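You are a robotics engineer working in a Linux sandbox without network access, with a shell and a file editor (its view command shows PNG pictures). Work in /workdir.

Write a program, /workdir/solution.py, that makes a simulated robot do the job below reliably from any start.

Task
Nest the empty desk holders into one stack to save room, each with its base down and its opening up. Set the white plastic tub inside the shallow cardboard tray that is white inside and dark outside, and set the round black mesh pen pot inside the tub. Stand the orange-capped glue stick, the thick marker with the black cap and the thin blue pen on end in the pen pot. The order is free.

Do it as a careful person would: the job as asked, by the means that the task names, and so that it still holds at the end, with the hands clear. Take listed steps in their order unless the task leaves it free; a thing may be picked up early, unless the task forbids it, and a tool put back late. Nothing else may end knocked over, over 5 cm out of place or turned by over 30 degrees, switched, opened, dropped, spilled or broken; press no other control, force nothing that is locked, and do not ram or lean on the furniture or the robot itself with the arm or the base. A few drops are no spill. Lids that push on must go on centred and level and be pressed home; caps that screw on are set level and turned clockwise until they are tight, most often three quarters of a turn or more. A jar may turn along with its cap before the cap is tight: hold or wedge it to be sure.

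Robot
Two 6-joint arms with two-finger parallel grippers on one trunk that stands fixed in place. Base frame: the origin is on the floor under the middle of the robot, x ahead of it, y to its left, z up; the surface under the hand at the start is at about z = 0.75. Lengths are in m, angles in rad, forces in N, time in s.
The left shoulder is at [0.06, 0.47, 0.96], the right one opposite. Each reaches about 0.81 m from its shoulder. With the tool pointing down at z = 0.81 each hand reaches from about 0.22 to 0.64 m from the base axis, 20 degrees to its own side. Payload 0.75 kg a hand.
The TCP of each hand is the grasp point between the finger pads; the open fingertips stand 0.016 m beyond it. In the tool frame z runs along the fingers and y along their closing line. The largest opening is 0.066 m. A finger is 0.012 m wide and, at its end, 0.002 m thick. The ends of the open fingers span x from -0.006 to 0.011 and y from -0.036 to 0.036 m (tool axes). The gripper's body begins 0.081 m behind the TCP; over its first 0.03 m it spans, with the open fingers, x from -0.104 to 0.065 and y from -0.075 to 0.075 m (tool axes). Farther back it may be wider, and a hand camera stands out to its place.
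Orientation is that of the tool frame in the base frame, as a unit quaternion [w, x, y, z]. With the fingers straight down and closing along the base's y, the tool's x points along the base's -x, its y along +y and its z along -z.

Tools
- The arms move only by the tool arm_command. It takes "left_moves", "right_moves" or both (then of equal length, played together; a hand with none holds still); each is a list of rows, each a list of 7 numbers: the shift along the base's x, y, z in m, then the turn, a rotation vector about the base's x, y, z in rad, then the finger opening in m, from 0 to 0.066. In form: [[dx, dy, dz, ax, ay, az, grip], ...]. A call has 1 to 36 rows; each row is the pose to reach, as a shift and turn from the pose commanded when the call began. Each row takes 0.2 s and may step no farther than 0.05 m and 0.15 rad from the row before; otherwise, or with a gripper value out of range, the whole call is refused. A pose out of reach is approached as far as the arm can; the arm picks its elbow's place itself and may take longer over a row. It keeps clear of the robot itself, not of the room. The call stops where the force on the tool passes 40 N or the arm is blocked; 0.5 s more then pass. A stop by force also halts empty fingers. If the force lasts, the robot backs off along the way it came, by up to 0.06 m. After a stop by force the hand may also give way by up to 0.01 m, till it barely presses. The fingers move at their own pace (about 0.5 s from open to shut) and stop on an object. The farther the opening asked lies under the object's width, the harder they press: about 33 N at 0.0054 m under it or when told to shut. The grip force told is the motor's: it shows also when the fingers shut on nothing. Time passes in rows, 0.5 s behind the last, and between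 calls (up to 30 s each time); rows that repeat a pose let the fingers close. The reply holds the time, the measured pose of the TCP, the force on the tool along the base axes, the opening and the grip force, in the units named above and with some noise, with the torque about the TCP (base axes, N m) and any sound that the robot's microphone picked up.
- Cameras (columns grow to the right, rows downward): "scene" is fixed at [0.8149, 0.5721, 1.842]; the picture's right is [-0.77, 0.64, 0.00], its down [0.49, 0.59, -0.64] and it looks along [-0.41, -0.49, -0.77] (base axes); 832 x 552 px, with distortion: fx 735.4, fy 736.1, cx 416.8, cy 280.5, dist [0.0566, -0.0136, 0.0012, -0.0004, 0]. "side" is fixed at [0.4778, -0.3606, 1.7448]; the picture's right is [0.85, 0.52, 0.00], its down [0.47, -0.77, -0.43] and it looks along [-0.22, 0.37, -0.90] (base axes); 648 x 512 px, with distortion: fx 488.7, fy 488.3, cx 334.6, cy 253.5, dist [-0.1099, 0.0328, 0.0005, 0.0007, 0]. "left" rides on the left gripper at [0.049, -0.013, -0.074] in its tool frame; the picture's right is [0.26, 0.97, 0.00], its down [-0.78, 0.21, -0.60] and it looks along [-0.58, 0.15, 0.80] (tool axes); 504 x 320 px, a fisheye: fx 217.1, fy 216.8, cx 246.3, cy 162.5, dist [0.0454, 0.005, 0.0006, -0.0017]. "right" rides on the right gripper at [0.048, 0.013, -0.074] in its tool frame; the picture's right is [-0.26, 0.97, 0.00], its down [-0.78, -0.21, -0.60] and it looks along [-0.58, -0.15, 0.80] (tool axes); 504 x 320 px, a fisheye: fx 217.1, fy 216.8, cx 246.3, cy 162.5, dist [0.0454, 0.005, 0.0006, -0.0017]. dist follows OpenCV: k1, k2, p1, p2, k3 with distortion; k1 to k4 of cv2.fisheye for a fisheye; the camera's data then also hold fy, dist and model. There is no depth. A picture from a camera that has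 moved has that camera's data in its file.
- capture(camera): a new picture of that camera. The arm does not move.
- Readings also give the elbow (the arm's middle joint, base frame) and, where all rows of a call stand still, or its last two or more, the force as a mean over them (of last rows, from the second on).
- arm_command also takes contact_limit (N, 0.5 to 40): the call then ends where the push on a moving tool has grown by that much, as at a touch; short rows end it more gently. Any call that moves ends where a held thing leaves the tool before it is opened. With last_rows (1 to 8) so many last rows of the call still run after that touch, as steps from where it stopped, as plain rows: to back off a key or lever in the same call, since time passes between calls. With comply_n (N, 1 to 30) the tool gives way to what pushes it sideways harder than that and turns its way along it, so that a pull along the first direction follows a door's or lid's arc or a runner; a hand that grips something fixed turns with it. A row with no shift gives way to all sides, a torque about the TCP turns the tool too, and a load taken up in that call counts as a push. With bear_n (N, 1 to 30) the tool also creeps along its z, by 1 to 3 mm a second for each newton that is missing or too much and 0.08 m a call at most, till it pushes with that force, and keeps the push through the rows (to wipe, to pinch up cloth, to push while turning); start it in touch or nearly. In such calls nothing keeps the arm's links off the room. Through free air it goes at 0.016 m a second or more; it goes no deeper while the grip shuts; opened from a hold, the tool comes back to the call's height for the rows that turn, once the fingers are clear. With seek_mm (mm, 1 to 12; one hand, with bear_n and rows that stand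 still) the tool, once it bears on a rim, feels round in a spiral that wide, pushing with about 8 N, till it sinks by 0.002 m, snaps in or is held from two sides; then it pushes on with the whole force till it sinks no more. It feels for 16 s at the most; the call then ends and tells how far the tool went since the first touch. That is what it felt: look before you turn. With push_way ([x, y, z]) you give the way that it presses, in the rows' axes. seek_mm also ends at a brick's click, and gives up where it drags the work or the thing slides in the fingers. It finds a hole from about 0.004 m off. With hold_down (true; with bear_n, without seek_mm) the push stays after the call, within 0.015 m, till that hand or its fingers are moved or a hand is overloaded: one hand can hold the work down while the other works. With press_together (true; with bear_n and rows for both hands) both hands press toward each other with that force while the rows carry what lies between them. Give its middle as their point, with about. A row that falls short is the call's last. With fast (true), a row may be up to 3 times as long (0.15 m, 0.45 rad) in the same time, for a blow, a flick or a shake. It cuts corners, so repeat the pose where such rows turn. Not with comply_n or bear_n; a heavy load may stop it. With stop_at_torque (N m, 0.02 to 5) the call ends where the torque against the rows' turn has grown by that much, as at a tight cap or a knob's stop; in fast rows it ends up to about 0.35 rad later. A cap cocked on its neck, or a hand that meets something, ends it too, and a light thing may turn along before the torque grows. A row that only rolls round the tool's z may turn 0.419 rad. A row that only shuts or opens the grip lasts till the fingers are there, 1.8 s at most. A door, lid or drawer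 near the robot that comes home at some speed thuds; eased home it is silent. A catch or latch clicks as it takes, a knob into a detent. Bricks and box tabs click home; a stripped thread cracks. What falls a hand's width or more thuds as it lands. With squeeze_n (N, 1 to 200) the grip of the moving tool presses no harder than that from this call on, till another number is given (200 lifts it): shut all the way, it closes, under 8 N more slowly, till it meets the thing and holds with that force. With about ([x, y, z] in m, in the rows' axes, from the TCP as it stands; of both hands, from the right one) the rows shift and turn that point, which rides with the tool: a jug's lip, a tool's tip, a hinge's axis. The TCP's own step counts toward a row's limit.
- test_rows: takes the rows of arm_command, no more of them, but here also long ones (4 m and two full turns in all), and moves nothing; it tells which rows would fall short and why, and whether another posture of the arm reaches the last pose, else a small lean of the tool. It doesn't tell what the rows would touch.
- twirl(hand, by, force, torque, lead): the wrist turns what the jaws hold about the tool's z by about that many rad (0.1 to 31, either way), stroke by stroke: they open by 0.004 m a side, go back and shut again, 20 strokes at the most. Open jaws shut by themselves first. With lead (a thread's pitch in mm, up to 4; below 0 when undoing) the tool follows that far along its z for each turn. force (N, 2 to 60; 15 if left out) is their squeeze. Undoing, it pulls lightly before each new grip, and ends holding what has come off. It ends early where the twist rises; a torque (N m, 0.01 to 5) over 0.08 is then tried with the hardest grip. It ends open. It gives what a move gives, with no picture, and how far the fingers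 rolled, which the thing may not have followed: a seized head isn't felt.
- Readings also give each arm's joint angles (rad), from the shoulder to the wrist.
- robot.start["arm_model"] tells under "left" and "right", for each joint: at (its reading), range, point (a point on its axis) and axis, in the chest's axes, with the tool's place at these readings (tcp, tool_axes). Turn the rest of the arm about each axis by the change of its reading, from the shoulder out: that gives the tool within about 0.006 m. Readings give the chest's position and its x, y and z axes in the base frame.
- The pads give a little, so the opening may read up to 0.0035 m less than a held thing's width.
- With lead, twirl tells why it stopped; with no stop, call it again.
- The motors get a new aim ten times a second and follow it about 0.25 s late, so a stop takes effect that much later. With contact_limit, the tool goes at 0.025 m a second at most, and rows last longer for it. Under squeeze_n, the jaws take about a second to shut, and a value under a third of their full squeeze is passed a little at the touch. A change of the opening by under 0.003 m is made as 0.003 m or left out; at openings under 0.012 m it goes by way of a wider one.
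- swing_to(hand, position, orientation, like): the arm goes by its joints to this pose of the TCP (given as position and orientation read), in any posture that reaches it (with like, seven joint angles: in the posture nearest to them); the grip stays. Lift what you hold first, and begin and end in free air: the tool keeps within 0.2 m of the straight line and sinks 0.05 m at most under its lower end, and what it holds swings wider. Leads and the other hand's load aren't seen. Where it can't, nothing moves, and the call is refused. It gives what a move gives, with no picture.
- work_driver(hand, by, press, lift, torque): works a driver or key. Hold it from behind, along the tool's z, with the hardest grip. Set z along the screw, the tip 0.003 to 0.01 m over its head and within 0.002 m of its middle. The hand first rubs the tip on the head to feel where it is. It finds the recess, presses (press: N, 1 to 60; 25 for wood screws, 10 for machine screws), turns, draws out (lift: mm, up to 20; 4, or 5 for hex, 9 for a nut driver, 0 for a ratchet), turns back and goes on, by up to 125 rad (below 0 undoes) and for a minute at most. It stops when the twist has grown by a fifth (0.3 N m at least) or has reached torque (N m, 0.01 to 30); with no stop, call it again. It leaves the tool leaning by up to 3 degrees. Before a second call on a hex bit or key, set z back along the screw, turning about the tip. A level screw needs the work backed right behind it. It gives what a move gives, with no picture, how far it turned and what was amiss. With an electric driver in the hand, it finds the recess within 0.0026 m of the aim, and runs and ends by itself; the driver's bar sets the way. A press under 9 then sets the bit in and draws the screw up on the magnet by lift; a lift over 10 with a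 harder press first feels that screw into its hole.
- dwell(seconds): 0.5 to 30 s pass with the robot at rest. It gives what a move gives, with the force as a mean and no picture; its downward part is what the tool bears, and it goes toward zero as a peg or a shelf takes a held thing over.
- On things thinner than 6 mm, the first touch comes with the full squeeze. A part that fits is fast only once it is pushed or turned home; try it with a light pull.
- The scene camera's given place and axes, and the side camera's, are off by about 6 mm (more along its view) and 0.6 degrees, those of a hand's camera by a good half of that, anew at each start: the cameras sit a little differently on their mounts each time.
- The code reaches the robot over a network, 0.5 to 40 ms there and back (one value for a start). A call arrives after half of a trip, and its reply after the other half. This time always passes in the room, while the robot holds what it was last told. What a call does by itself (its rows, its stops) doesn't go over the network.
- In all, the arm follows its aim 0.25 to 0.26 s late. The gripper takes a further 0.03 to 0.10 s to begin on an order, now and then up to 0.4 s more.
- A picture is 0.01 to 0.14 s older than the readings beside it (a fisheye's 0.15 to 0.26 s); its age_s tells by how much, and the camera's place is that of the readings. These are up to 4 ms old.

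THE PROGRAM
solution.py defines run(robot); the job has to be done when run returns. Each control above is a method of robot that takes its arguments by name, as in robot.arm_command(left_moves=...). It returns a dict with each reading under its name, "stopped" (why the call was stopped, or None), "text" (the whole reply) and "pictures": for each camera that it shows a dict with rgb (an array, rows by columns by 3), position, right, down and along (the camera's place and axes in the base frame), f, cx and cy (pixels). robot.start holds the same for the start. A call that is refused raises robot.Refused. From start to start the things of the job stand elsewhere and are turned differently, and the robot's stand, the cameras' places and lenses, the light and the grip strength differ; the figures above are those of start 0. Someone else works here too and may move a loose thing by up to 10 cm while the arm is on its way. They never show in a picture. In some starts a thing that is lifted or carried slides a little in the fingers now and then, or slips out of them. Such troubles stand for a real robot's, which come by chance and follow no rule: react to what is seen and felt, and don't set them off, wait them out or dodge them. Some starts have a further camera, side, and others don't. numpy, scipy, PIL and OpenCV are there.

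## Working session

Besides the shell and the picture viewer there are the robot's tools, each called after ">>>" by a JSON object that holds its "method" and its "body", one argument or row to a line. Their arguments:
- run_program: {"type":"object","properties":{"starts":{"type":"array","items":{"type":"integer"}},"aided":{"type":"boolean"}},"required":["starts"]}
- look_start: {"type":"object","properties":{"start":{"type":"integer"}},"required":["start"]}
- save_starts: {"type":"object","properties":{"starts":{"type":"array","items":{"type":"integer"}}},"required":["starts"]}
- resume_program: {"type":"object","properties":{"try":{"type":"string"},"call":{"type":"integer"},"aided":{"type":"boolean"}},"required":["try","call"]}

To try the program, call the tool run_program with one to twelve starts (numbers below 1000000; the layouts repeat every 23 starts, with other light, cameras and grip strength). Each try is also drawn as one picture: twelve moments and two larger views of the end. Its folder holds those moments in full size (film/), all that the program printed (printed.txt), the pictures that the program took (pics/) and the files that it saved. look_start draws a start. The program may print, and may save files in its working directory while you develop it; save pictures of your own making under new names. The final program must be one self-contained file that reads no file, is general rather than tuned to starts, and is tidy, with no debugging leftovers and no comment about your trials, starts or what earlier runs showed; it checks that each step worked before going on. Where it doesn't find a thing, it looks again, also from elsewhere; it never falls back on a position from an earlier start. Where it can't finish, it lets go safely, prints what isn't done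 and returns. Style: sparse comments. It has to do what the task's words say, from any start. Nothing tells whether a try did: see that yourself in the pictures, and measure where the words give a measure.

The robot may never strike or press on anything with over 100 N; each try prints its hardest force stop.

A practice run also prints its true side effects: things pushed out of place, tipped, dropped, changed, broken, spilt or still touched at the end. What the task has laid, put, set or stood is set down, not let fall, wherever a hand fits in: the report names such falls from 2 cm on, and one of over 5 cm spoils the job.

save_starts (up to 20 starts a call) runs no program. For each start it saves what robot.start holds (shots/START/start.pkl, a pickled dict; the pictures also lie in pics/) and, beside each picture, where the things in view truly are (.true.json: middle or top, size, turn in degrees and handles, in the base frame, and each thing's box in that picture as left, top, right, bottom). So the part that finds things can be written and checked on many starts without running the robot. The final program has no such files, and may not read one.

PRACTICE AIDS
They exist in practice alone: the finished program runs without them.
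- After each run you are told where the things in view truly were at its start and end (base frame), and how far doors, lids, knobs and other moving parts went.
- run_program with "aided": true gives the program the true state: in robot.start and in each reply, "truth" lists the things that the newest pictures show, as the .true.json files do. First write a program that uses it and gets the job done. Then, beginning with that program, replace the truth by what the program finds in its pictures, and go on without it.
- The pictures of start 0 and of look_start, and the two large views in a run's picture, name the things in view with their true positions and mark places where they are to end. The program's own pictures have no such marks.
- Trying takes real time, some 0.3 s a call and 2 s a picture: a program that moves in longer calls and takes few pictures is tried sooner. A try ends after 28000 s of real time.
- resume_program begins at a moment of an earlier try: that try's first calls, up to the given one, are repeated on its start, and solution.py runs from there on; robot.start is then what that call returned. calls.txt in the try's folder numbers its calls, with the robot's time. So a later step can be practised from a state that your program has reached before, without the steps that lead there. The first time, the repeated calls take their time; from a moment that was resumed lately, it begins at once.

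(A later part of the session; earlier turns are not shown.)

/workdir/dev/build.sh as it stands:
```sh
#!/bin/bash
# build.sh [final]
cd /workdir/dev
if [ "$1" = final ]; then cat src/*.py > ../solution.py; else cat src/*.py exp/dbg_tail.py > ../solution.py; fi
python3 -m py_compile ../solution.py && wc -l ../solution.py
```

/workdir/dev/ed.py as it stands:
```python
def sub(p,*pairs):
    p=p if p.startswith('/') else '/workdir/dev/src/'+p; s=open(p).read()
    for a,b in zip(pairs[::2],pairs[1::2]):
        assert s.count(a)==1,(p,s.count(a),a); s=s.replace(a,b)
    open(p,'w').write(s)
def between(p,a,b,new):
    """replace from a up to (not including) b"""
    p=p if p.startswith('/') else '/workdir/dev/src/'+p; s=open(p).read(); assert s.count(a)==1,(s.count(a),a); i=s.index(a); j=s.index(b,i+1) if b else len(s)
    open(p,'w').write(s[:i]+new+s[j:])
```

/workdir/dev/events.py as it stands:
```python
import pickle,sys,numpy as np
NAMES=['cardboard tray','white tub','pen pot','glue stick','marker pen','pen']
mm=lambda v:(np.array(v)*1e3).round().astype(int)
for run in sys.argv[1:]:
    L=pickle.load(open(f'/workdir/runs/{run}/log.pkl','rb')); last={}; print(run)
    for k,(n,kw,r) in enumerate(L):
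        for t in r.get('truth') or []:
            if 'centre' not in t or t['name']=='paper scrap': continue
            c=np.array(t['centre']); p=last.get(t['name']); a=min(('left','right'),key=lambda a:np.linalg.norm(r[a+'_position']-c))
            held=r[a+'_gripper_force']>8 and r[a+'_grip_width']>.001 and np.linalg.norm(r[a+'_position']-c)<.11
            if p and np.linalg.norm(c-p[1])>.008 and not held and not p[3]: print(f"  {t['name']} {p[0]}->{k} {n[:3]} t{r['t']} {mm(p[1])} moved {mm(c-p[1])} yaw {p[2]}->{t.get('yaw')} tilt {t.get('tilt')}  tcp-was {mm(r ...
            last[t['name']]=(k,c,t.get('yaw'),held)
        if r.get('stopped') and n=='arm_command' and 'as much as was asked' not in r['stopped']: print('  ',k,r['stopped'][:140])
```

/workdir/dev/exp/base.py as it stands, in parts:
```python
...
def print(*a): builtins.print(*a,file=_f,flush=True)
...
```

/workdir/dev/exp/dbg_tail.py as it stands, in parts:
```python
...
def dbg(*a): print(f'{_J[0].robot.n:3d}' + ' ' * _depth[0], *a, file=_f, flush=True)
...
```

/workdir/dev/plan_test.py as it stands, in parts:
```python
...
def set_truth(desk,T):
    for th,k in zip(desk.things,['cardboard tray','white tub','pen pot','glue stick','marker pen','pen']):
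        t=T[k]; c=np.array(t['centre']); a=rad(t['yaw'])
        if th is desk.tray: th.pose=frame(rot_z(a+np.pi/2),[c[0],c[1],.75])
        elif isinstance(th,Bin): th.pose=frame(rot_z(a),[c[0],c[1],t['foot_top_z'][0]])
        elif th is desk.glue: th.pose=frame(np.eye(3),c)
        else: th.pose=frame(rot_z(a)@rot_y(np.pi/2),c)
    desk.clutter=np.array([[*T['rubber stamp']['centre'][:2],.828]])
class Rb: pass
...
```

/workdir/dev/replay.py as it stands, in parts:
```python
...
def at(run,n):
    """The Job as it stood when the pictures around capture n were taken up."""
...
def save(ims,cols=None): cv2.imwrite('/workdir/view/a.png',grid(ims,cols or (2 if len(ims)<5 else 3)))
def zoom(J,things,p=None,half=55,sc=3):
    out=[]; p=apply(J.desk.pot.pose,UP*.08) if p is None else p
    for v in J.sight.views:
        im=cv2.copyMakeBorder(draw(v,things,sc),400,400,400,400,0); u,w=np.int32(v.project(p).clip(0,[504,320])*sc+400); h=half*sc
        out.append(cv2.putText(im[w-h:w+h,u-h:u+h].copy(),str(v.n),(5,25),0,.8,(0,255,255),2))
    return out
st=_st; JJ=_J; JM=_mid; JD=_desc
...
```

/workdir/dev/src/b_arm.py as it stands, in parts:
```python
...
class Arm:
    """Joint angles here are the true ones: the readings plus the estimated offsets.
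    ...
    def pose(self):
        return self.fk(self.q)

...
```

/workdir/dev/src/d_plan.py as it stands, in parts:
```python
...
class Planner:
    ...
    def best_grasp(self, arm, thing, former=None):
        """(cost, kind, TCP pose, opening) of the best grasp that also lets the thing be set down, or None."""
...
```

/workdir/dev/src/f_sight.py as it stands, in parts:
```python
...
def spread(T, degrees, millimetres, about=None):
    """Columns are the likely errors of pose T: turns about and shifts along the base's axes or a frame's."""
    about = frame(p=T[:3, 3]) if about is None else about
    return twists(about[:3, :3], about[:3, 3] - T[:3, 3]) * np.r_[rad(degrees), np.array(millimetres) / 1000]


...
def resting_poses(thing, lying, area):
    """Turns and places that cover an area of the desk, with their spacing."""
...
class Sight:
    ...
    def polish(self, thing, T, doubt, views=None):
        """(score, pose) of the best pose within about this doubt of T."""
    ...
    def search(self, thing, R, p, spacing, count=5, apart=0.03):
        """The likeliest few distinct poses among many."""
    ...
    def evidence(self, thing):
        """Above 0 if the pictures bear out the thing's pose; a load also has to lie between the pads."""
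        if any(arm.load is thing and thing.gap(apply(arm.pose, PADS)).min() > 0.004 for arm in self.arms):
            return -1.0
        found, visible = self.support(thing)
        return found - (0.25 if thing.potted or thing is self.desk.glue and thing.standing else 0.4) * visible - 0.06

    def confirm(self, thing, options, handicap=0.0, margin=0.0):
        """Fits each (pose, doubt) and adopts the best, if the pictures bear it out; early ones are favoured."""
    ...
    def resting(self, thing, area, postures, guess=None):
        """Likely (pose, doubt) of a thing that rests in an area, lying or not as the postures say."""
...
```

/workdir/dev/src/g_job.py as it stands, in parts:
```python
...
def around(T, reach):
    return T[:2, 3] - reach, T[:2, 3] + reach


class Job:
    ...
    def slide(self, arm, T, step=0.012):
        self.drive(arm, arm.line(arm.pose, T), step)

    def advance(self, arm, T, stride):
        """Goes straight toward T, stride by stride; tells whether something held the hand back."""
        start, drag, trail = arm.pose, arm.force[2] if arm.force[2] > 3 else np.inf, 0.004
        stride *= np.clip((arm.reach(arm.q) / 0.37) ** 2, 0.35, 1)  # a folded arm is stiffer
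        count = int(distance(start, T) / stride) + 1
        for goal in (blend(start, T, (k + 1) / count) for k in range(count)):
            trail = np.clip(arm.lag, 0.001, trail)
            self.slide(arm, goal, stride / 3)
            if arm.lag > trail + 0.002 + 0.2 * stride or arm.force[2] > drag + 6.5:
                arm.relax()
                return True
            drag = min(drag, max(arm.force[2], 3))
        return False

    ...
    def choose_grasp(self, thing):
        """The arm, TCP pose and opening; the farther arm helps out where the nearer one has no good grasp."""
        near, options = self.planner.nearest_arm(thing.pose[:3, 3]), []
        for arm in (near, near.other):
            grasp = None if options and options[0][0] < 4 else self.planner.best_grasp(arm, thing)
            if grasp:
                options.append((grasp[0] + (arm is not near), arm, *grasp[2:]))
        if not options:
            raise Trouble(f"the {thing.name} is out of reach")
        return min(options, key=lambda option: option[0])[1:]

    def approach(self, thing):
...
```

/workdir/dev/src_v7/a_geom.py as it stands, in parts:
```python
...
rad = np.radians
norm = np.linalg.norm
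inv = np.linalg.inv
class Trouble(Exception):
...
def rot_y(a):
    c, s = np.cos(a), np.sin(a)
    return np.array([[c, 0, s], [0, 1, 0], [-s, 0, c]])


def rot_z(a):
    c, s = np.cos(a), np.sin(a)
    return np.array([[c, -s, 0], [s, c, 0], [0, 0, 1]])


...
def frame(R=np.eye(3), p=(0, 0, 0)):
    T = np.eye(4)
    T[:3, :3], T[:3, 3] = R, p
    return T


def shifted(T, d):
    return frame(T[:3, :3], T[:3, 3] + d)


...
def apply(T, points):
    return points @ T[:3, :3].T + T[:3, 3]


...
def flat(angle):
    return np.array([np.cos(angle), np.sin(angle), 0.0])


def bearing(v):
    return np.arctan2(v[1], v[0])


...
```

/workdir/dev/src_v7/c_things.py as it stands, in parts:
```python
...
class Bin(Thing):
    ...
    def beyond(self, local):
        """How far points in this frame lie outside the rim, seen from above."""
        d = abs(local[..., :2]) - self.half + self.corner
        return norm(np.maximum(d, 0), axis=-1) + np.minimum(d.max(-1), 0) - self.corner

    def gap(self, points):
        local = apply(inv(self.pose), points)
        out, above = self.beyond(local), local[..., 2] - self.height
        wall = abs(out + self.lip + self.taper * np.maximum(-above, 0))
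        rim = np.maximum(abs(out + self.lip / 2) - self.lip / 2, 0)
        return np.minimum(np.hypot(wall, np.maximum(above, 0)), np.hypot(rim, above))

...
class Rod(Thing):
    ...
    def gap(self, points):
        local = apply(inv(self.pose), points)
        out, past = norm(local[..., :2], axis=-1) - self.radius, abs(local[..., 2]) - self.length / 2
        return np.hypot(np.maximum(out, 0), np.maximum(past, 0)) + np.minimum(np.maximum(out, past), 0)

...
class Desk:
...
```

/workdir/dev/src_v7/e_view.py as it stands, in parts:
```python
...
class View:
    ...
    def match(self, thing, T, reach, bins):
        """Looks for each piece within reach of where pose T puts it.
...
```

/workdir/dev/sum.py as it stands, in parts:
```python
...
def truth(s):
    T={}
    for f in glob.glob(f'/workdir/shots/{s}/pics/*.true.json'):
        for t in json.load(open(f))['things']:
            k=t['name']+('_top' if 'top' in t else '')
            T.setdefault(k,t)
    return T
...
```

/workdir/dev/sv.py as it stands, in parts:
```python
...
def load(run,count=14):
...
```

```bash
cd /workdir; cd runs; python3 - <<'E'
import re
def show(run,pat,b,a,nth=0):
    L=open(run+'/dbg.txt').read().split('\n'); k=[i for i,l in enumerate(L) if pat in l][nth]
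    print('==',run); print('\n'.join(l[:150] for l in L[k-b:k+a] if 'tray' not in l and 'tub' not in l))
show('028_start175','marker slipped',10,20)
show('028_start175','=== marker',2,22,-1)
show('028_start176','missed the marker',12,12)
show('028_start173','missed the marker',42,12)
E
cd ../dev; python3 events.py 028_start173 028_start176 028_start175 | cut -c1-130
```

```text
== 028_start175
180    best_grasp 4.3 [495 144 775] h-33 t27 camlow 
181    slide l [494 156 811] h-33 t27 camlow e[1 0 5] 0.2d w39.4 
182    track True marker @[548 144 758] lean 90 sup 0.90/1.00 err [ 1  0 -1] tilt 0 
182    best_grasp 3.9 [495 143 775] h-33 t27 camlow 
183    slide l [494 153 804] h-33 t27 camlow e[1 0 1] 0.3d w39.4 
185    advance l [495 146 783] h-33 t27 camlow e[0 0 3] 0.4d w39.4 lag[1, 3] 
188    advance l [496 137 756] h-33 t27 camlow e[ 3  4 23] 1.6d w39.4 TOUCH lag[1, 5] 
190    slide l [499 139 820] h-32 t29 camlow e[-2  0  1] 0.3d w15.1 
191    go r [ 223  -24 1011] h-3 t45 camlow e[ 0 -1 -1] 0.3d w65.6 
192     STOP stopped in row 17 (left hand): the held thing left the tool; the commanded pose is now the measured one
193     TROUBLE go the marker slipped out of the fingers
193   find marker
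194    go r [ 300 -520 1080] h0 t0 camlow e[ 0 -1  0] 0.2d w65.6 
195    go l [ 449  154 1030] h-23 t15 camlow e[-1  0  0] 0.5d w65.9 
197    go l [ 508  246 1003] h-83 t30 camlow e[-1 -1  2] 0.3d w65.9 
199    go l [ 383   76 1003] h22 t30 camlow e[-1  1 -3] 0.7d w65.9 
201    go l [348 198 962] h-23 t45 camlow e[3 1 4] 0.5d w65.9 
202     track True pen pot @[368 -22 804] lean 0 sup 0.95/1.10 err [-1  1  0] tilt 0 
202    seek True marker @[604 119 758] lean 90 sup 3.89/4.00 err [-3 -1  0] tilt 36 
202   find marker @[604 119 758] lean 90 sup 3.89/4.00 err [-3 -1  0] tilt 36 
202   fetch === marker
202    best_grasp None 
202    best_grasp None 
202    TROUBLE fetch the marker is out of reach
202   fetch === marker
202    best_grasp None 
202    best_grasp None 
202    TROUBLE fetch the marker is out of reach
== 028_start175
278    seek True marker @[434 204 759] lean 90 sup 3.88/4.00 err [-3  2  1] tilt 36 
278   find marker @[434 204 759] lean 90 sup 3.88/4.00 err [-3  2  1] tilt 36 
278   fetch === marker
278    best_grasp 3.0 [395 239 776] h-60 t39 camlow 
279    go l [406 254 833] h-60 t39 camlow e[0 2 1] 0.4d w39.7 
280    track True marker @[437 202 758] lean 90 sup 0.96/1.00 err [0 0 0] tilt 36 
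280    best_grasp 3.4 [399 238 776] h-61 t39 camlow 
281    slide l [406 247 812] h-61 t39 camlow e[1 0 1] 0.3d w39.7 
282    track True marker @[438 201 758] lean 90 sup 0.92/1.00 err [ 1 -1  0] tilt 36 
282    best_grasp 3.1 [399 237 776] h-60 t39 camlow 
283    slide l [405 244 804] h-60 t39 camlow e[0 0 0] 0.4d w39.7 
286    advance l [401 239 783] h-60 t39 camlow e[ 0 -1  1] 0.1d w39.7 lag[0, -1, 1] 
291    advance l [395 232 757] h-60 t39 camlow e[ 7  2 19] 1.2d w39.7 TOUCH lag[-2, 1, 3, 6] 
293    slide l [402 235 815] h-59 t39 camlow e[-3  1 -4] 0.6d w15.4 
294    go r [ 372 -130 1011] h87 t45 camlow e[ 0 -3  1] 0.3d w65.6 
296    go l [ 354   -1 1037] h-13 t48 camhi e[ 1 -1  1] 1.1d w15.4 
299     go r [ 434 -110 1011] h117 t45 camlow e[ 0  0 -1] 0.5d w65.6 
300     track True pen pot @[368 -26 805] lean 0 sup 1.30/1.35 err [-1 -3  1] tilt 0 
300    inspect True marker @[365  -4 991] lean 6 sup 1.10/1.50 err [-2  0  3] tilt 86 hold [-28  -1  40] [-0.81, -0.0, 0.59] 
301    slide l [ 352   -2 1017] h-13 t54 camhi e[1 0 1] 0.1d w15.4 
304     go r [ 286 -152 1041] h57 t45 camlow e[1 1 1] 0.6d w65.6 
305     track True pen pot @[368 -26 804] lean 0 sup 1.33/1.52 err [-1 -3  0] tilt 0 
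305    inspect True marker @[369  -5 973] lean 1 sup 1.16/1.41 err [-2  0  4] tilt 89 hold [-26  -1  40] [-0.79, -0.0, 0.61] 
306    slide l [ 353   -2 1014] h-13 t52 camhi e[2 4 0] 0.6d w15.4 
== 028_start176
158     track True glue stick @[425 -25 808] lean 1 sup 2.37/2.61 err [ 1 -6  1] tilt 0 
158   fetch === marker
158    best_grasp 2.5 [585 162 773] h-23 t29 camlow 
159    go l [586 171 832] h-23 t29 camlow e[ 0 -1 -1] 0.4d w39.8 
160    track True marker @[637 155 758] lean 90 sup 0.99/1.00 err [ 4 -9 -1] tilt 0 
160    best_grasp 3.2 [585 164 773] h-24 t29 camlow 
161    slide l [586 170 811] h-24 t29 camlow e[1 1 1] 0.6d w39.8 
162    track True marker @[639 154 758] lean 90 sup 0.95/1.00 err [  6 -10  -1] tilt 0 
162    best_grasp 2.8 [587 162 773] h-24 t29 camlow 
163    slide l [588 167 803] h-24 t29 camlow e[0 0 2] 0.2d w39.8 
165    advance l [587 164 781] h-24 t29 camlow e[1 0 2] 0.6d w39.8 lag[2, 2] 
167    advance l [587 159 753] h-24 t29 camlow e[ 3  2 29] 0.7d w39.8 TOUCH lag[5] 
170    TROUBLE fetch the fingers missed the marker
170   find marker
171    go r [ 300 -520 1080] h0 t0 camlow e[1 2 0] 0.4d w65.8 
172    go l [ 506  164 1003] h1 t30 camlow e[3 0 2] 0.1d w66.0 
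174    go l [ 581  274 1003] h-59 t30 camlow e[-4 -1 -6] 0.3d w66.0 
176    go l [515 290 962] h-44 t45 camlow e[2 0 3] 0.4d w66.0 
178    go l [455 163 962] h1 t45 camlow e[-1  2 -2] 0.3d w66.0 
179     track True pen pot @[420 -10 804] lean 0 sup 1.31/1.35 err [ 1 -2  0] tilt 0 
179    seek True marker @[638 152 758] lean 90 sup 3.61/4.00 err [ 5 -9 -1] tilt 18 
179   find marker @[638 152 758] lean 90 sup 3.61/4.00 err [ 5 -9 -1] tilt 18 
== 028_start173
159    slide l [514  93 811] h-46 t27 camlow e[1 2 1] 0.1d w39.4 
160    track True marker @[508  55 758] lean 90 sup 0.51/0.53 err [10 -2 -1] tilt 0 
161    TROUBLE fetch the marker isn't where it was
161   find marker
162    go r [ 300 -520 1080] h0 t0 camlow e[-1  2 -1] 0.4d w65.9 
163    go l [ 449  100 1030] h-28 t15 camlow e[1 0 4] 0.7d w65.9 
165    go l [324  61 962] h2 t45 camlow e[-1 -1 -5] 0.5d w65.9 
167    go l [ 516  188 1003] h-88 t30 camlow e[0 2 0] 0.3d w65.9 
169    go l [343 226 999] h-43 t45 camlow e[ 1 -1 -7] 1.1d w65.9 
170     track True pen pot @[347 -62 804] lean 0 sup 1.43/1.52 err [-5 -3  0] tilt 0 
170    seek True marker @[456  55 758] lean 90 sup 3.08/3.58 err [-42  -2  -1] tilt 0 
170   find marker @[456  55 758] lean 90 sup 3.08/3.58 err [-42  -2  -1] tilt 0 
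170   fetch === marker
170    best_grasp 9.3 [432  64 773] h-99 t18 camhi 
170    best_grasp None 
171    go l [435  82 830] h-99 t18 camhi e[ 1 -1  3] 0.4d w40.0 
172    track True marker @[496  51 758] lean 90 sup 0.96/1.00 err [-2 -6 -1] tilt 0 
173    TROUBLE fetch the marker isn't where it was
173   find marker
174    go l [ 452  111 1030] h-44 t15 camlow e[0 0 1] 0.3d w65.9 
176    go l [ 365   27 1003] h16 t30 camlow e[-2  0 13] 1.3d w65.9 
178    go l [505 235 962] h-89 t45 camlow e[1 2 1] 0.4d w65.9 
180    go l [342 151 962] h-29 t45 camlow e[-2  1 -3] 0.4d w65.9 
181     track True pen pot @[347 -61 804] lean 1 sup 1.44/1.79 err [-5 -2  0] tilt 0 
181    seek True marker @[456  56 758] lean 90 sup 3.24/3.68 err [-42  -1  -1] tilt 0 
181   find marker @[456  56 758] lean 90 sup 3.24/3.68 err [-42  -1  -1] tilt 0 
181   fetch === marker
181    best_grasp 9.3 [412  67 773] h-99 t18 camhi 
181    best_grasp None 
182    go l [415  85 830] h-99 t18 camhi e[ 1 -2  4] 0.7d w40.0 
183    track True marker @[458  56 758] lean 90 sup 0.87/1.00 err [-40  -1  -1] tilt 0 
183    best_grasp 9.3 [414  67 773] h-99 t18 camhi 
184    slide l [415  79 809] h-99 t18 camhi e[0 0 4] 0.6d w40.0 
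185    track True marker @[458  56 758] lean 90 sup 0.90/1.00 err [-40  -1  -1] tilt 0 
185    best_grasp 9.3 [414  67 773] h-99 t18 camhi 
186    slide l [416  77 802] h-99 t18 camhi e[1 1 1] 0.4d w40.0 
188    advance l [415  70 781] h-99 t18 camhi e[ 1 -1  1] 0.4d w40.0 lag[1, 1] 
192    advance l [414  61 754] h-99 t18 camhi e[ 4  1 20] 0.8d w40.0 TOUCH lag[3, 4, 9] 
195    TROUBLE fetch the fingers missed the marker
195   find marker
196    go l [ 417  118 1030] h-46 t15 camlow e[ 1  1 -1] 0.3d w65.9 
198    go l [ 326   37 1003] h14 t30 camlow e[-1  0  3] 0.3d w65.9 
200    go l [ 508  180 1003] h-106 t30 camlow e[-1  0 -5] 0.6d w65.9 
202    go l [381 223 962] h-61 t45 camlow e[ 0 -1  0] 0.6d w65.9 
203     track True pen pot @[348 -61 804] lean 0 sup 1.61/1.99 err [-4 -2  0] tilt 0 
203    seek True marker @[494  51 757] lean 86 sup 3.65/4.00 err [-4 -6 -2] tilt 0 
203   find marker @[494  51 757] lean 86 sup 3.65/4.00 err [-4 -6 -2] tilt 0 
203   fetch === marker
028_start173
  marker pen 158->159 arm t332.8 [565  76 759] moved [-67 -19   0] yaw -5.0->-7.0 tilt 0  tcp-was [-50  22  49]
028_start176
  pen 263->264 arm t535.5 [405 -25 828] moved [ 3 -5 -6] yaw -62.0->-44.0 tilt 65  tcp-was [-16  21 107]
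028_start175
  pen pot 80->81 arm t179.3 [242 205 812] moved [  2  -2 -13] yaw -122.0->-120.0 tilt 0  tcp-was [21 16 68]
   81 stopped in row 1 (left hand): the held thing left the tool; the commanded pose is now the measured one
   192 stopped in row 17 (left hand): the held thing left the tool; the commanded pose is now the measured one
```

```bash
cd /workdir/dev; cat replay.py | head -60; awk '$1+0>=179 && $1+0<=192' ../runs/028_start176/dbg.txt | cut -c1-130; grep -n "=== marker" -A3 ../runs/028_start175/dbg.txt | tail -10 | cut -c1-130;  awk '$1+0>=246 && $1+0<=262' ../runs/028_start175/dbg.txt | cut -c1-130 | tail -16; python3 - <<'E'
import pickle,numpy as np
np.set_printoptions(suppress=True,precision=1,linewidth=150)
L=pickle.load(open('/workdir/runs/028_start176/log.pkl','rb'))
for k in list(range(162,170))+list(range(184,191)):
    r=L[k][2]; print(k,L[k][0][:3],np.array(r['left_position'])*1e3,np.array(r['left_ft_force']),np.round(np.array(L[k][1].get('left_moves',[[0]*3]))[-1,:3]*1e3,1),r['left_grip_width'],r['left_joint angles'][3])
E
```

```text
"""replay.py RUN : feeds the logged replies to the current source (commands are ignored)."""
import sys,os,pickle,glob
os.environ.setdefault('DBG','/tmp/replay.txt'); os.environ.setdefault('SNAP','/tmp/snaps.pkl')
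for f in sorted(glob.glob('/workdir/dev/src/*.py'))+['/workdir/dev/exp/dbg_tail.py']: exec(compile(open(f).read(),f,'exec'))
from common import grid
class End(BaseException): pass
class Fake:
    class Refused(Exception): pass
    def __init__(s,run,stop=None): s.L=pickle.load(open(f'/workdir/runs/{run}/log.pkl','rb')); s.start=s.L[0][2]; s.k=0; s.stop=stop
    def __getattr__(s,name):
        def call(**kw):
            s.k+=1
            if s.k>=len(s.L) or s.stop and s.k>s.stop: raise End('end')
            n,k0,r=s.L[s.k]
            if n!=name or set(k0)!=set(kw) or kw.get('camera')!=k0.get('camera'): raise End(f'diverged at {s.k}')
            return r
        return call
def replay(name,stop=None):
    try: run(Fake(name,stop))
    except End as e: dbg(e)
    return _J[0]
def draw(view,things,sc=2,poses=None):
    im=(255*(view.image[:,:,2::-1].clip(0,255)/255)**.75*(.55+.45*view.image[:,:,3:])).astype(np.uint8); im=cv2.resize(im,None,fx=sc,fy=sc,interpolation=cv2.INTER_CUBIC)
    for i,th in enumerate(things):
        T=th.pose if poses is None else poses[i]
        if T is None: continue
        P,n,size,uv,step,_=(a[0] for a in view.probe(th.outline(T),T[None,:3,:3],T[None,:3,3])); r=th.outline(T)['radius'][:,None]/size*(th.outline(T)['radius'][:,None]>.003)
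        for u,v in (np.vstack([uv-step*r,uv+step*r])+.5)*sc-.5:
            if abs(u)<5000 and abs(v)<5000: cv2.circle(im,(int(round(u)),int(round(v))),1,(0,0,255),-1)
    return im
class Rb: n=0
@functools.lru_cache(2)
def logs(run): return [pickle.load(open(f'/workdir/runs/{run}/{f}.pkl','rb')) for f in('log','snaps')]
def at(run,n):
    """The Job as it stood when the pictures around capture n were taken up."""
    L,S=logs(run); s=next(s for s in S if max(s['shots'])>=n); rb=Rb(); rb.start=L[0][2]; rb.truth={}; rb.n=max(s['shots']); J=_J[0]=Job(rb); views=[]
    for k in range(rb.n+1):
        for t in L[k][2].get('truth') or []:
            if 'top' not in t: rb.truth[t['name']]=dict(t,n=k)
    for a,(o,m,l,h,op) in zip(J.arms,s['arms']): a.offset,a.mount,a.hold,a.opening,a.load=o,m,h,op,l and J.desk.things[l]
    for k in s['shots']:
        for a in J.arms: a.note(L[k][2])
        c=L[k][1]['camera']; views.append(View(L[k][2]['pictures'][c],J.arms[c=='right'])); views[-1].n=k
    for t,(T,u) in zip(J.desk.things,s['things']): t.pose,t.sure=T,u
    J.desk.clutter=s['clutter']; J.sight.posterior=s['post'].copy(); _begin(J.sight,views); J.picture=lambda arm:next(v for v in views if v.arm is arm)
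    return J
def sheet(J,sc=1.5): return [cv2.putText(draw(v,J.desk.things,sc),str(v.n),(5,25),0,.8,(0,255,255),2) for v in J.sight.views]
def save(ims,cols=None): cv2.imwrite('/workdir/view/a.png',grid(ims,cols or (2 if len(ims)<5 else 3)))
def zoom(J,things,p=None,half=55,sc=3):
    out=[]; p=apply(J.desk.pot.pose,UP*.08) if p is None else p
    for v in J.sight.views:
        im=cv2.copyMakeBorder(draw(v,things,sc),400,400,400,400,0); u,w=np.int32(v.project(p).clip(0,[504,320])*sc+400); h=half*sc
        out.append(cv2.putText(im[w-h:w+h,u-h:u+h].copy(),str(v.n),(5,25),0,.8,(0,255,255),2))
    return out
st=_st; JJ=_J; JM=_mid; JD=_desc
if __name__=='__main__':
    if len(sys.argv)==2: replay(sys.argv[1])
    else:
        ims=[]
        for n in sys.argv[2:]:
179     track True cardboard tray @[497 -10 773] lean 0 sup 1.24/1.27 err [ 1 -6  0] tilt 0 
179     track True white tub @[459  -8 802] lean 0 sup 1.39/1.45 err [ 1 -6  0] tilt 0 
179     track True pen pot @[420 -10 804] lean 0 sup 1.31/1.35 err [ 1 -2  0] tilt 0 
179    seek True marker @[638 152 758] lean 90 sup 3.61/4.00 err [ 5 -9 -1] tilt 18 
179   find marker @[638 152 758] lean 90 sup 3.61/4.00 err [ 5 -9 -1] tilt 18 
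179   fetch === marker
179    best_grasp 1.9 [586 157 773] h-16 t36 camlow 
180    go l [586 167 832] h-16 t36 camlow e[ 3 -2  4] 0.3d w40.0 
181    track True marker @[639 152 758] lean 90 sup 0.98/1.00 err [ 6 -9 -1] tilt 18 
181    best_grasp 2.2 [587 157 773] h-16 t36 camlow 
182    slide l [587 163 811] h-16 t36 camlow e[ 0 -1  4] 0.6d w40.0 
183    track True marker @[640 152 758] lean 90 sup 0.93/1.00 err [ 7 -9 -1] tilt 18 
183    best_grasp 1.9 [588 158 773] h-17 t36 camlow 
184    slide l [588 163 803] h-17 t36 camlow e[ 0 -1  3] 0.2d w40.0 
186    advance l [588 159 781] h-17 t36 camlow e[ 2 -1  3] 0.7d w40.0 lag[3, 3] 
189    advance l [587 155 753] h-17 t36 camlow e[ 5  2 25] 1.4d w40.0 TOUCH lag[1, 6] 
191    slide l [592 157 818] h-17 t37 camlow e[-1  0  0] 0.5d w16.8 
192    go r [ 288    6 1011] h-7 t45 camlow e[ 0 -2 -2] 0.4d w65.8 
--
241:247   fetch === marker
242-247    best_grasp 10.7 [622 138 775] h-9 t25 camlow 
243-247    best_grasp None 
244-248    go l [611 154 832] h-9 t25 camlow e[ 1 -1  0] 0.3d w40.0 
--
267:278   fetch === marker
268-278    best_grasp 3.0 [395 239 776] h-60 t39 camlow 
269-279    go l [406 254 833] h-60 t39 camlow e[0 2 1] 0.4d w39.7 
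270-280    track True marker @[437 202 758] lean 90 sup 0.96/1.00 err [0 0 0] tilt 36 
247     track True glue stick @[374 -34 809] lean 2 sup 2.21/2.47 err [ 0 -2  2] tilt 0 
247     track True blue pen @[359 -44 823] lean 29 sup 1.76/2.22 err [ 0 -1  1] tilt 84 
247   fetch === marker
247    best_grasp 10.7 [622 138 775] h-9 t25 camlow 
247    best_grasp None 
248    go l [611 154 832] h-9 t25 camlow e[ 1 -1  0] 0.3d w40.0 
249    track True marker @[605 119 758] lean 90 sup 0.56/0.63 err [-2 -1  0] tilt 36 
249    best_grasp 12.2 [622 138 775] h-8 t25 camlow 
250    slide l [616 147 811] h-8 t25 camlow e[-1  1  0] 0.4d w40.0 
251    track True marker @[605 119 758] lean 90 sup 0.54/0.63 err [-2 -1  0] tilt 36 
251    best_grasp 11.7 [622 138 775] h-8 t25 camlow 
252    slide l [617 146 804] h-8 t25 camlow e[1 1 2] 0.5d w40.0 
254    advance l [621 140 783] h-8 t25 camlow e[1 1 1] 0.3d w40.0 lag[2, 1] 
258    advance l [626 133 756] h-8 t25 camlow e[ 1  3 19] 0.9d w40.0 TOUCH lag[0, 4, 8] 
260    slide l [634 143 816] h-10 t25 camlow e[ 0 -2 -2] 0.4d w16.7 
260   put_back ===
162 cap [587.5 186.1 809.1] [-14.3   9.    4.1] [0. 0. 0.] 0.0398 1.337
163 arm [588.  182.2 802.6] [-13.8   9.2   5.4] [-0.1 -6.1 -7.6] 0.0398 1.332
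164 arm [589.3 180.1 793.4] [-11.8   7.8   5.5] [ 1.2 -1.6 -8.7] 0.0398 1.325
165 arm [589.3 178.4 780.7] [-12.6   8.6   6.1] [ -0.1  -1.7 -11.6] 0.0398 1.323
166 arm [590.2 177.4 779.8] [-12.6   8.6   6.2] [ 0.6 -1.2 -2.6] 0.0398 1.316
167 arm [590.6 177.2 780.2] [ 3.  -1.7 -2.1] [ 1.8  0.2 12.2] 0.0398 1.316
168 arm [592.1 176.6 783.7] [-5.9  4.   0. ] [0. 0. 0.] 0.0 1.316
169 arm [592.  176.8 783.7] [-7.2  5.7  0.5] [0. 0. 0.] 0.04 1.316
184 arm [590.4 180.1 801.6] [-14.6   7.8   5.4] [ 5.   0.3 -6.3] 0.04 1.408
185 arm [592.1 179.  793.1] [-8.6  5.7  6.3] [-0.2 -3.3 -9.5] 0.04 1.405
186 arm [592.1 176.8 780.8] [-13.5   9.8   5.3] [ -0.2  -2.  -11.5] 0.04 1.4
187 arm [591.  176.4 774.7] [-11.5   9.    7.6] [-0.  -0.8 -5.3] 0.04 1.396
188 arm [594.1 175.1 774.3] [-6.3  3.2  5.2] [ 3.1  1.8 -2. ] 0.04 1.393
189 arm [595.1 175.9 774.8] [ 4.2 -2.8 -1.8] [ 2.2 -1.3 12.8] 0.04 1.393
190 arm [594.9 175.8 774.4] [11.3 -7.  -0.5] [0. 0. 0.] 0.0168 1.395
```

```bash
cd /workdir/dev; cat > /tmp/f4.py <<'E'
import glob,pickle,re,numpy as np,gc,sys
np.set_printoptions(suppress=True,precision=1,linewidth=170)
rows=[]
for d in sorted(glob.glob('/workdir/runs/'+sys.argv[1]+'*/')):
    try: L=pickle.load(open(d+'log.pkl','rb'))
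    except Exception: continue
    for l in open(d+'dbg.txt'):
        m=re.match(r' *(\d+) +advance (\w) \[.*? (\d+)\] .* e\[.*?(-?\d+)\] .* w([\d.]+) TOUCH lag(.*)',l)
        if m:
            n=int(m[1]); a='left' if m[2]=='l' else 'right'; r,p=L[n-1][2],L[n-2][2]; j=r[a+'_joint angles']
            reach=np.hypot(.3,.06)*np.sin(j[1]+np.arctan2(.06,.3))+.3*np.sin(j[1]+j[3])
            rows.append((int(d.split('start')[1][:-1]),n,reach*100,float(m[5]),int(m[4])-(20 if float(m[5])>26 or int(m[3])<762 and float(m[5])>20 else 24),eval(m[6])[-1],r[a+'_ft_force'][2]-p[a+'_ft_force'][2],np.linalg.norm(r[a+'_ft_force']),1e3*(p[a+'_position'][2]-r[a+'_position'][2])))
    del L; gc.collect()
R=np.array(rows); np.save('/tmp/touch.npy',R)
F=R[R[:,3]>26]; print('fetch',len(F),'height pct',np.percentile(F[:,4],[0,10,50,90,100]),'maxF',F[:,7].max()); print('run n reach w height lag dFz F moved'); print(F[F[:,4]>3])
D=R[R[:,3]<=26]; print('set',len(D),'height pct',np.percentile(D[:,4],[0,10,50,90,100]),'maxF',D[:,7].max()); print(D[D[:,4]>5])
E
python3 /tmp/f4.py '02[3-8]'
```

```text
fetch 87 height pct [-4. -3. -1.  2.  9.] maxF 38.64531019412317
run n reach w height lag dFz F moved
[[138.  161.   46.8  39.5   6.    5.   -0.6   8.4   1.2]
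 [143.  159.   48.7  39.3   9.    7.   -0.7  11.   -1. ]
 [170.  179.   50.2  39.9   5.    5.   -1.1  14.2   0.5]
 [176.  167.   51.4  39.8   9.    5.    0.1  16.5   0.9]
 [176.  189.   50.   40.    5.    6.   -2.4   8.8   0.4]]
set 186 height pct [-18.  -3.   0.   3.  11.] maxF 29.806207407182818
[[142.   97.   52.2   2.3  11.   11.    2.6  21.5   0.1]
 [146.   94.   51.9   2.4   7.    5.    9.3  18.8   0.5]]
```

```bash
cd /workdir/dev; cat > /tmp/m173.py <<'E'
import sys; sys.path.insert(0,'/workdir/dev')
from replay import *
for n in (164,175):
    J=at('028_start173',n); m=J.desk.marker; S=J.sight; t=J.robot.truth['marker pen']; print(t['centre'],t['yaw'])
    TT=frame(rot_z(rad(t['yaw']))@rot_y(np.pi/2),t['centre'])
    print('cands',[( (T[:2,3]*1e3).round(),round(np.degrees(bearing(T[:3,2])))) for T in S.search(m,*resting_poses(m,True,around(m.pose,.2)))])
    O=S.resting(m,around(m.pose,.2),[True]); O+=[(S.polish(m,TT,spread(TT,(0,0,4),(5,5,0)))[1],O[0][1])]
    for o in O:
        K=at('028_start173',n); ok=K.sight.confirm(K.desk.marker,[o]); print(n,(o[0][:2,3]*1e3).round(),round(np.degrees(bearing(o[0][:3,2]))),'score %.2f'%K.sight.polish(m,o[0],spread(TT,(0,0,1),(1,1,0)))[0],ok,'%.2f'%K.sight.evidence(K.desk.marker),st(K.desk.marker))
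J.sight.confirm(m,O[:1])
save(zoom(J,[],TT[:3,3],60,3)+zoom(J,[m],TT[:3,3],60,3),4)
E
python3 /tmp/m173.py
```

```text
[0.498, 0.057, 0.759] -7.0
cands [(array([489.,  50.]), -17), (array([455.,  59.]), 172), (array([495.,  45.]), 172), (array([661., 196.]), 92), (array([662., 196.]), -85)]
164 [457.  55.] 172 score 2.55 True 1.58 marker @[457  55 758] lean 90 sup 3.08/3.58 err [-41  -2  -1] tilt 0
164 [495.  48.] -11 score 2.69 True 1.77 marker @[495  49 758] lean 90 sup 3.43/4.00 err [-3 -8 -1] tilt 0
164 [502.  47.] 170 score 1.72 True 0.35 marker @[506  48 758] lean 90 sup 2.01/4.00 err [ 8 -9 -1] tilt 0
164 [495.  48.] -11 score 2.69 True 1.75 marker @[494  49 759] lean 90 sup 3.41/4.00 err [-4 -8  0] tilt 0
[0.498, 0.057, 0.759] -7.0
cands [(array([493.,  56.]), 0), (array([458.,  60.]), 172), (array([498.,  47.]), 172), (array([658., 194.]), -85), (array([656., 193.]), 92)]
175 [494.  50.] -9 score 2.70 True 1.78 marker @[494  50 758] lean 90 sup 3.44/4.00 err [-4 -7 -1] tilt 0
175 [456.  56.] 173 score 2.67 True 1.71 marker @[457  56 758] lean 90 sup 3.24/3.68 err [-41  -1  -1] tilt 0
175 [501.  49.] 171 score 1.60 True 0.68 marker @[501  50 758] lean 90 sup 2.34/4.00 err [ 3 -7 -1] tilt 0
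175 [495.  50.] -9 score 2.71 True 1.78 marker @[494  50 759] lean 90 sup 3.44/4.00 err [-4 -7  0] tilt 0
```

View /workdir/view/a.png

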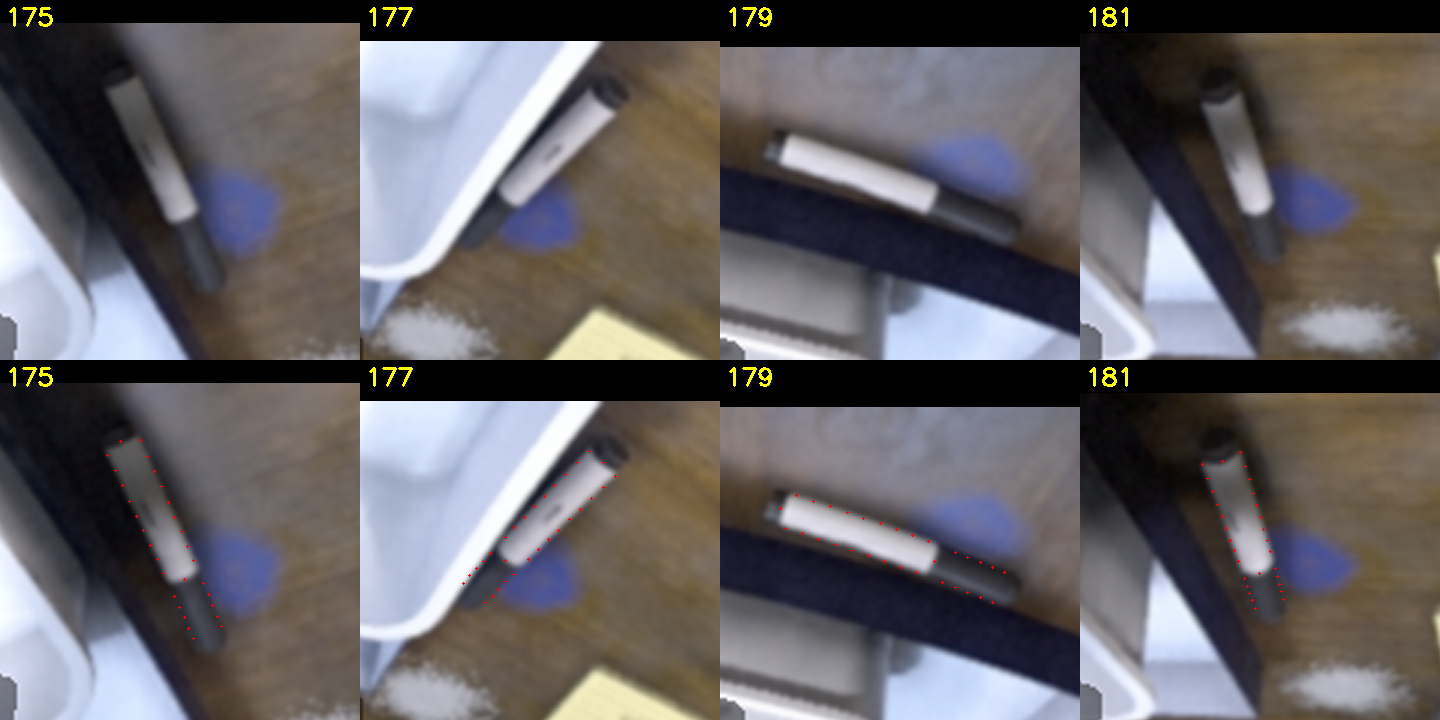

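```bash
python3 - <<'E'
import numpy as np
np.set_printoptions(suppress=True,precision=1,linewidth=170)
R=np.load('/tmp/touch.npy')
for nm,m in (('fetch',R[:,3]>26),('set',R[:,3]<=26)):
    X=R[m]; print(nm,np.histogram(X[:,6],[-9,-1,0,.5,1,1.5,2,3,5,50])[0])
    for lo,hi in ((-9,.5),(.5,1.5),(1.5,3),(3,50)):
        k=(X[:,6]>=lo)&(X[:,6]<hi); print('  dFz',lo,hi,k.sum(),'height',np.percentile(X[k,4],[0,25,50,75,100]) if k.any() else '','moved',np.percentile(X[k,8],[0,50,100]) if k.any() else '')
print(R[R[:,6]<.5])
E
```

```text
fetch [ 3  3  3  0  2  2  2 10 62]
  dFz -9 0.5 9 height [0. 2. 5. 6. 9.] moved [-1.   0.5  2.8]
  dFz 0.5 1.5 2 height [-2.  -1.8 -1.5 -1.2 -1. ] moved [0.  0.2 0.4]
  dFz 1.5 3 4 height [-2.  -1.2 -0.5  0.   0. ] moved [0.4 1.3 2.3]
  dFz 3 50 72 height [-4. -2. -1.  0.  2.] moved [-0.3  0.4  4.7]
set [ 4  8  3  6  5 11 30 52 67]
  dFz -9 0.5 15 height [-1.  -0.5  1.   2.   3. ] moved [-0.3  0.2  2.2]
  dFz 0.5 1.5 11 height [-18.   -1.5   1.    1.5   4. ] moved [0.  1.1 6.1]
  dFz 1.5 3 41 height [-3. -1.  0.  2. 11.] moved [-0.2  0.3  4. ]
  dFz 3 50 119 height [-12.  -2.  -1.   1.   7.] moved [-0.2  0.5  7.8]
[[137.  143.   49.3  23.3  -1.   11.   -0.2   8.9   0. ]
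 [138.  161.   46.8  39.5   6.    5.   -0.6   8.4   1.2]
 [138.  185.   42.8  15.6   3.    6.    0.3   7.6   0.4]
 [141.  200.   43.   15.4   3.    7.    0.    8.5   0. ]
 [143.  159.   48.7  39.3   9.    7.   -0.7  11.   -1. ]
 [144.  276.   41.6   8.5   2.    7.   -0.3   6.9   0.2]
 [147.   96.   54.1   2.7  -1.    5.   -2.7  10.9   0.4]
 [139.  113.   52.2   3.4   2.    9.   -2.2   9.1  -0.3]
 [139.  157.   54.5  23.5   0.   10.   -3.1   9.7   0. ]
 [140.  187.   39.2  16.8  -1.    5.   -0.3   9.2  -0.2]
 [150.  113.   52.    3.2   2.    6.   -0.2   7.3   0.2]
 [150.  250.   49.2   8.    0.   10.   -0.1   9.3   0.3]
 [152.  166.   45.6  39.    0.    8.    0.2  17.1   0.2]
 [152.  212.   39.5  31.6   2.   10.    0.1  15.4  -0.4]
 [153.  108.   51.5   2.2   0.    5.   -0.5   9.4   2.2]
 [168.  155.   51.8  23.4   1.    7.   -0.1   7.3   1.1]
 [170.  103.   53.2   2.3  -1.    5.    0.1   8.7   1.5]
 [170.  179.   50.2  39.9   5.    5.   -1.1  14.2   0.5]
 [173.  145.   53.7  23.4   2.    5.   -1.1  10.3   2.1]
 [175.  188.   45.3  39.4   3.    5.   -1.3   6.8   2.1]
 [176.  167.   51.4  39.8   9.    5.    0.1  16.5   0.9]
 [176.  189.   50.   40.    5.    6.   -2.4   8.8   0.4]
 [179.  313.   54.2  11.2   2.    5.   -0.1  18.    0.2]
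 [185.  248.   56.7  31.5   2.    6.   -0.9   5.2   2.8]]
```

```bash
cd /workdir/dev; python3 - <<'E'
from ed import *
sub('g_job.py','''            trail = np.clip(arm.lag, 0.001, trail)
            self.slide(arm, goal, stride / 3)
            if arm.lag > trail + 0.002 + 0.2 * stride or arm.force[2] > drag + 6.5:
''','''            trail, push = np.clip(arm.lag, 0.001, trail), arm.force[2]
            self.slide(arm, goal, stride / 3)
            sticking = 0.004 * (arm.force[2] < push + 0.5)  # joints that stick lag with no more push
            if arm.lag > trail + sticking + 0.002 + 0.2 * stride or arm.force[2] > drag + 6.5:
''')
E
cat > /tmp/mc.py <<'E'
import sys; sys.path.insert(0,'/workdir/dev')
from plan_test import *
turn=int(sys.argv[1]); rng=np.random.default_rng(5); n=bad=0; out=[]
for s in range(23):
    T=truth(s)
    if 'cardboard tray' not in T: T=dict(truth(s+23 if s+23<40 else s),**T)
    if 'cardboard tray' not in T: continue
    r=Rb(); r.start=pickle.load(open(f'/workdir/shots/{s}/start.pkl','rb'))
    desk=Desk(); set_truth(desk,T); arms=Arm(r,'left'),Arm(r,'right'); arms[0].other,arms[1].other=arms[::-1]; P=Planner(desk,arms)
    desk.tub.pose=shifted(desk.tray.pose,(-.035,np.clip(-desk.tray.pose[1,3],-.03,.03),.002)); desk.pot.pose=shifted(desk.tub.pose,(-.038,0,.003)); desk.glue.pose=shifted(desk.pot.pose,(.008,-.011,.052))
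    for th in desk.rods[1:]:
        home=th.pose
        for k in range(4 if th is desk.marker else 2):
            for _ in range(99):
                M=frame(rot_z(turn*rng.uniform(0,7))@home[:3,:3],home[:3,3]+rng.uniform(.0 if turn else .05,.06 if turn else .1)*flat(rng.uniform(0,7)))
                if desk.gap(apply(M,th.skin),[th]).min()>.002 and desk.tray.beyond(apply(inv(desk.tray.pose),M[:3,3]))>0: break
            th.pose=M; g=P.best_grasp(arms[0],th) or P.best_grasp(arms[1],th); n+=1
            if not g:
                d=M[:3,3]-arms[0].shoulder; bad+=1; out.append(f"{s}{th.name[0]} r{norm(d[:2]):.2f} a{abs((np.degrees(bearing(M[:3,2])-bearing(d))+90)%180-90):.0f} g{desk.gap(apply(M,th.skin),[th]).min()*1e3:.0f}/{desk.gap(M[None,:3,3],[th])[0]*1e3:.0f}")
        th.pose=None
print(turn,bad,'of',n,out)
E
time (python3 /tmp/mc.py 0 > /tmp/a.txt & python3 /tmp/mc.py 1 > /tmp/b.txt; wait); cat /tmp/a.txt /tmp/b.txt
```

```text
0 3 of 126 ['14m r0.68 a41 g8/24', '14m r0.58 a47 g8/24', '18m r0.73 a48 g37/68']
1 0 of 126 []
real	1m11.072s
user	2m20.116s
sys	0m0.160s
```

```bash
cd /workdir/dev; python3 - <<'E'
from ed import *
sub('g_job.py','''        if not options:
            raise Trouble(f"the {thing.name} is out of reach")
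''','''        if not options:
            thing.sure = False
            raise Trouble(f"the {thing.name} is out of reach")
''')
E
cp /tmp/f4.py touches.py; ./build.sh
```

```text
1615 ../solution.py
```

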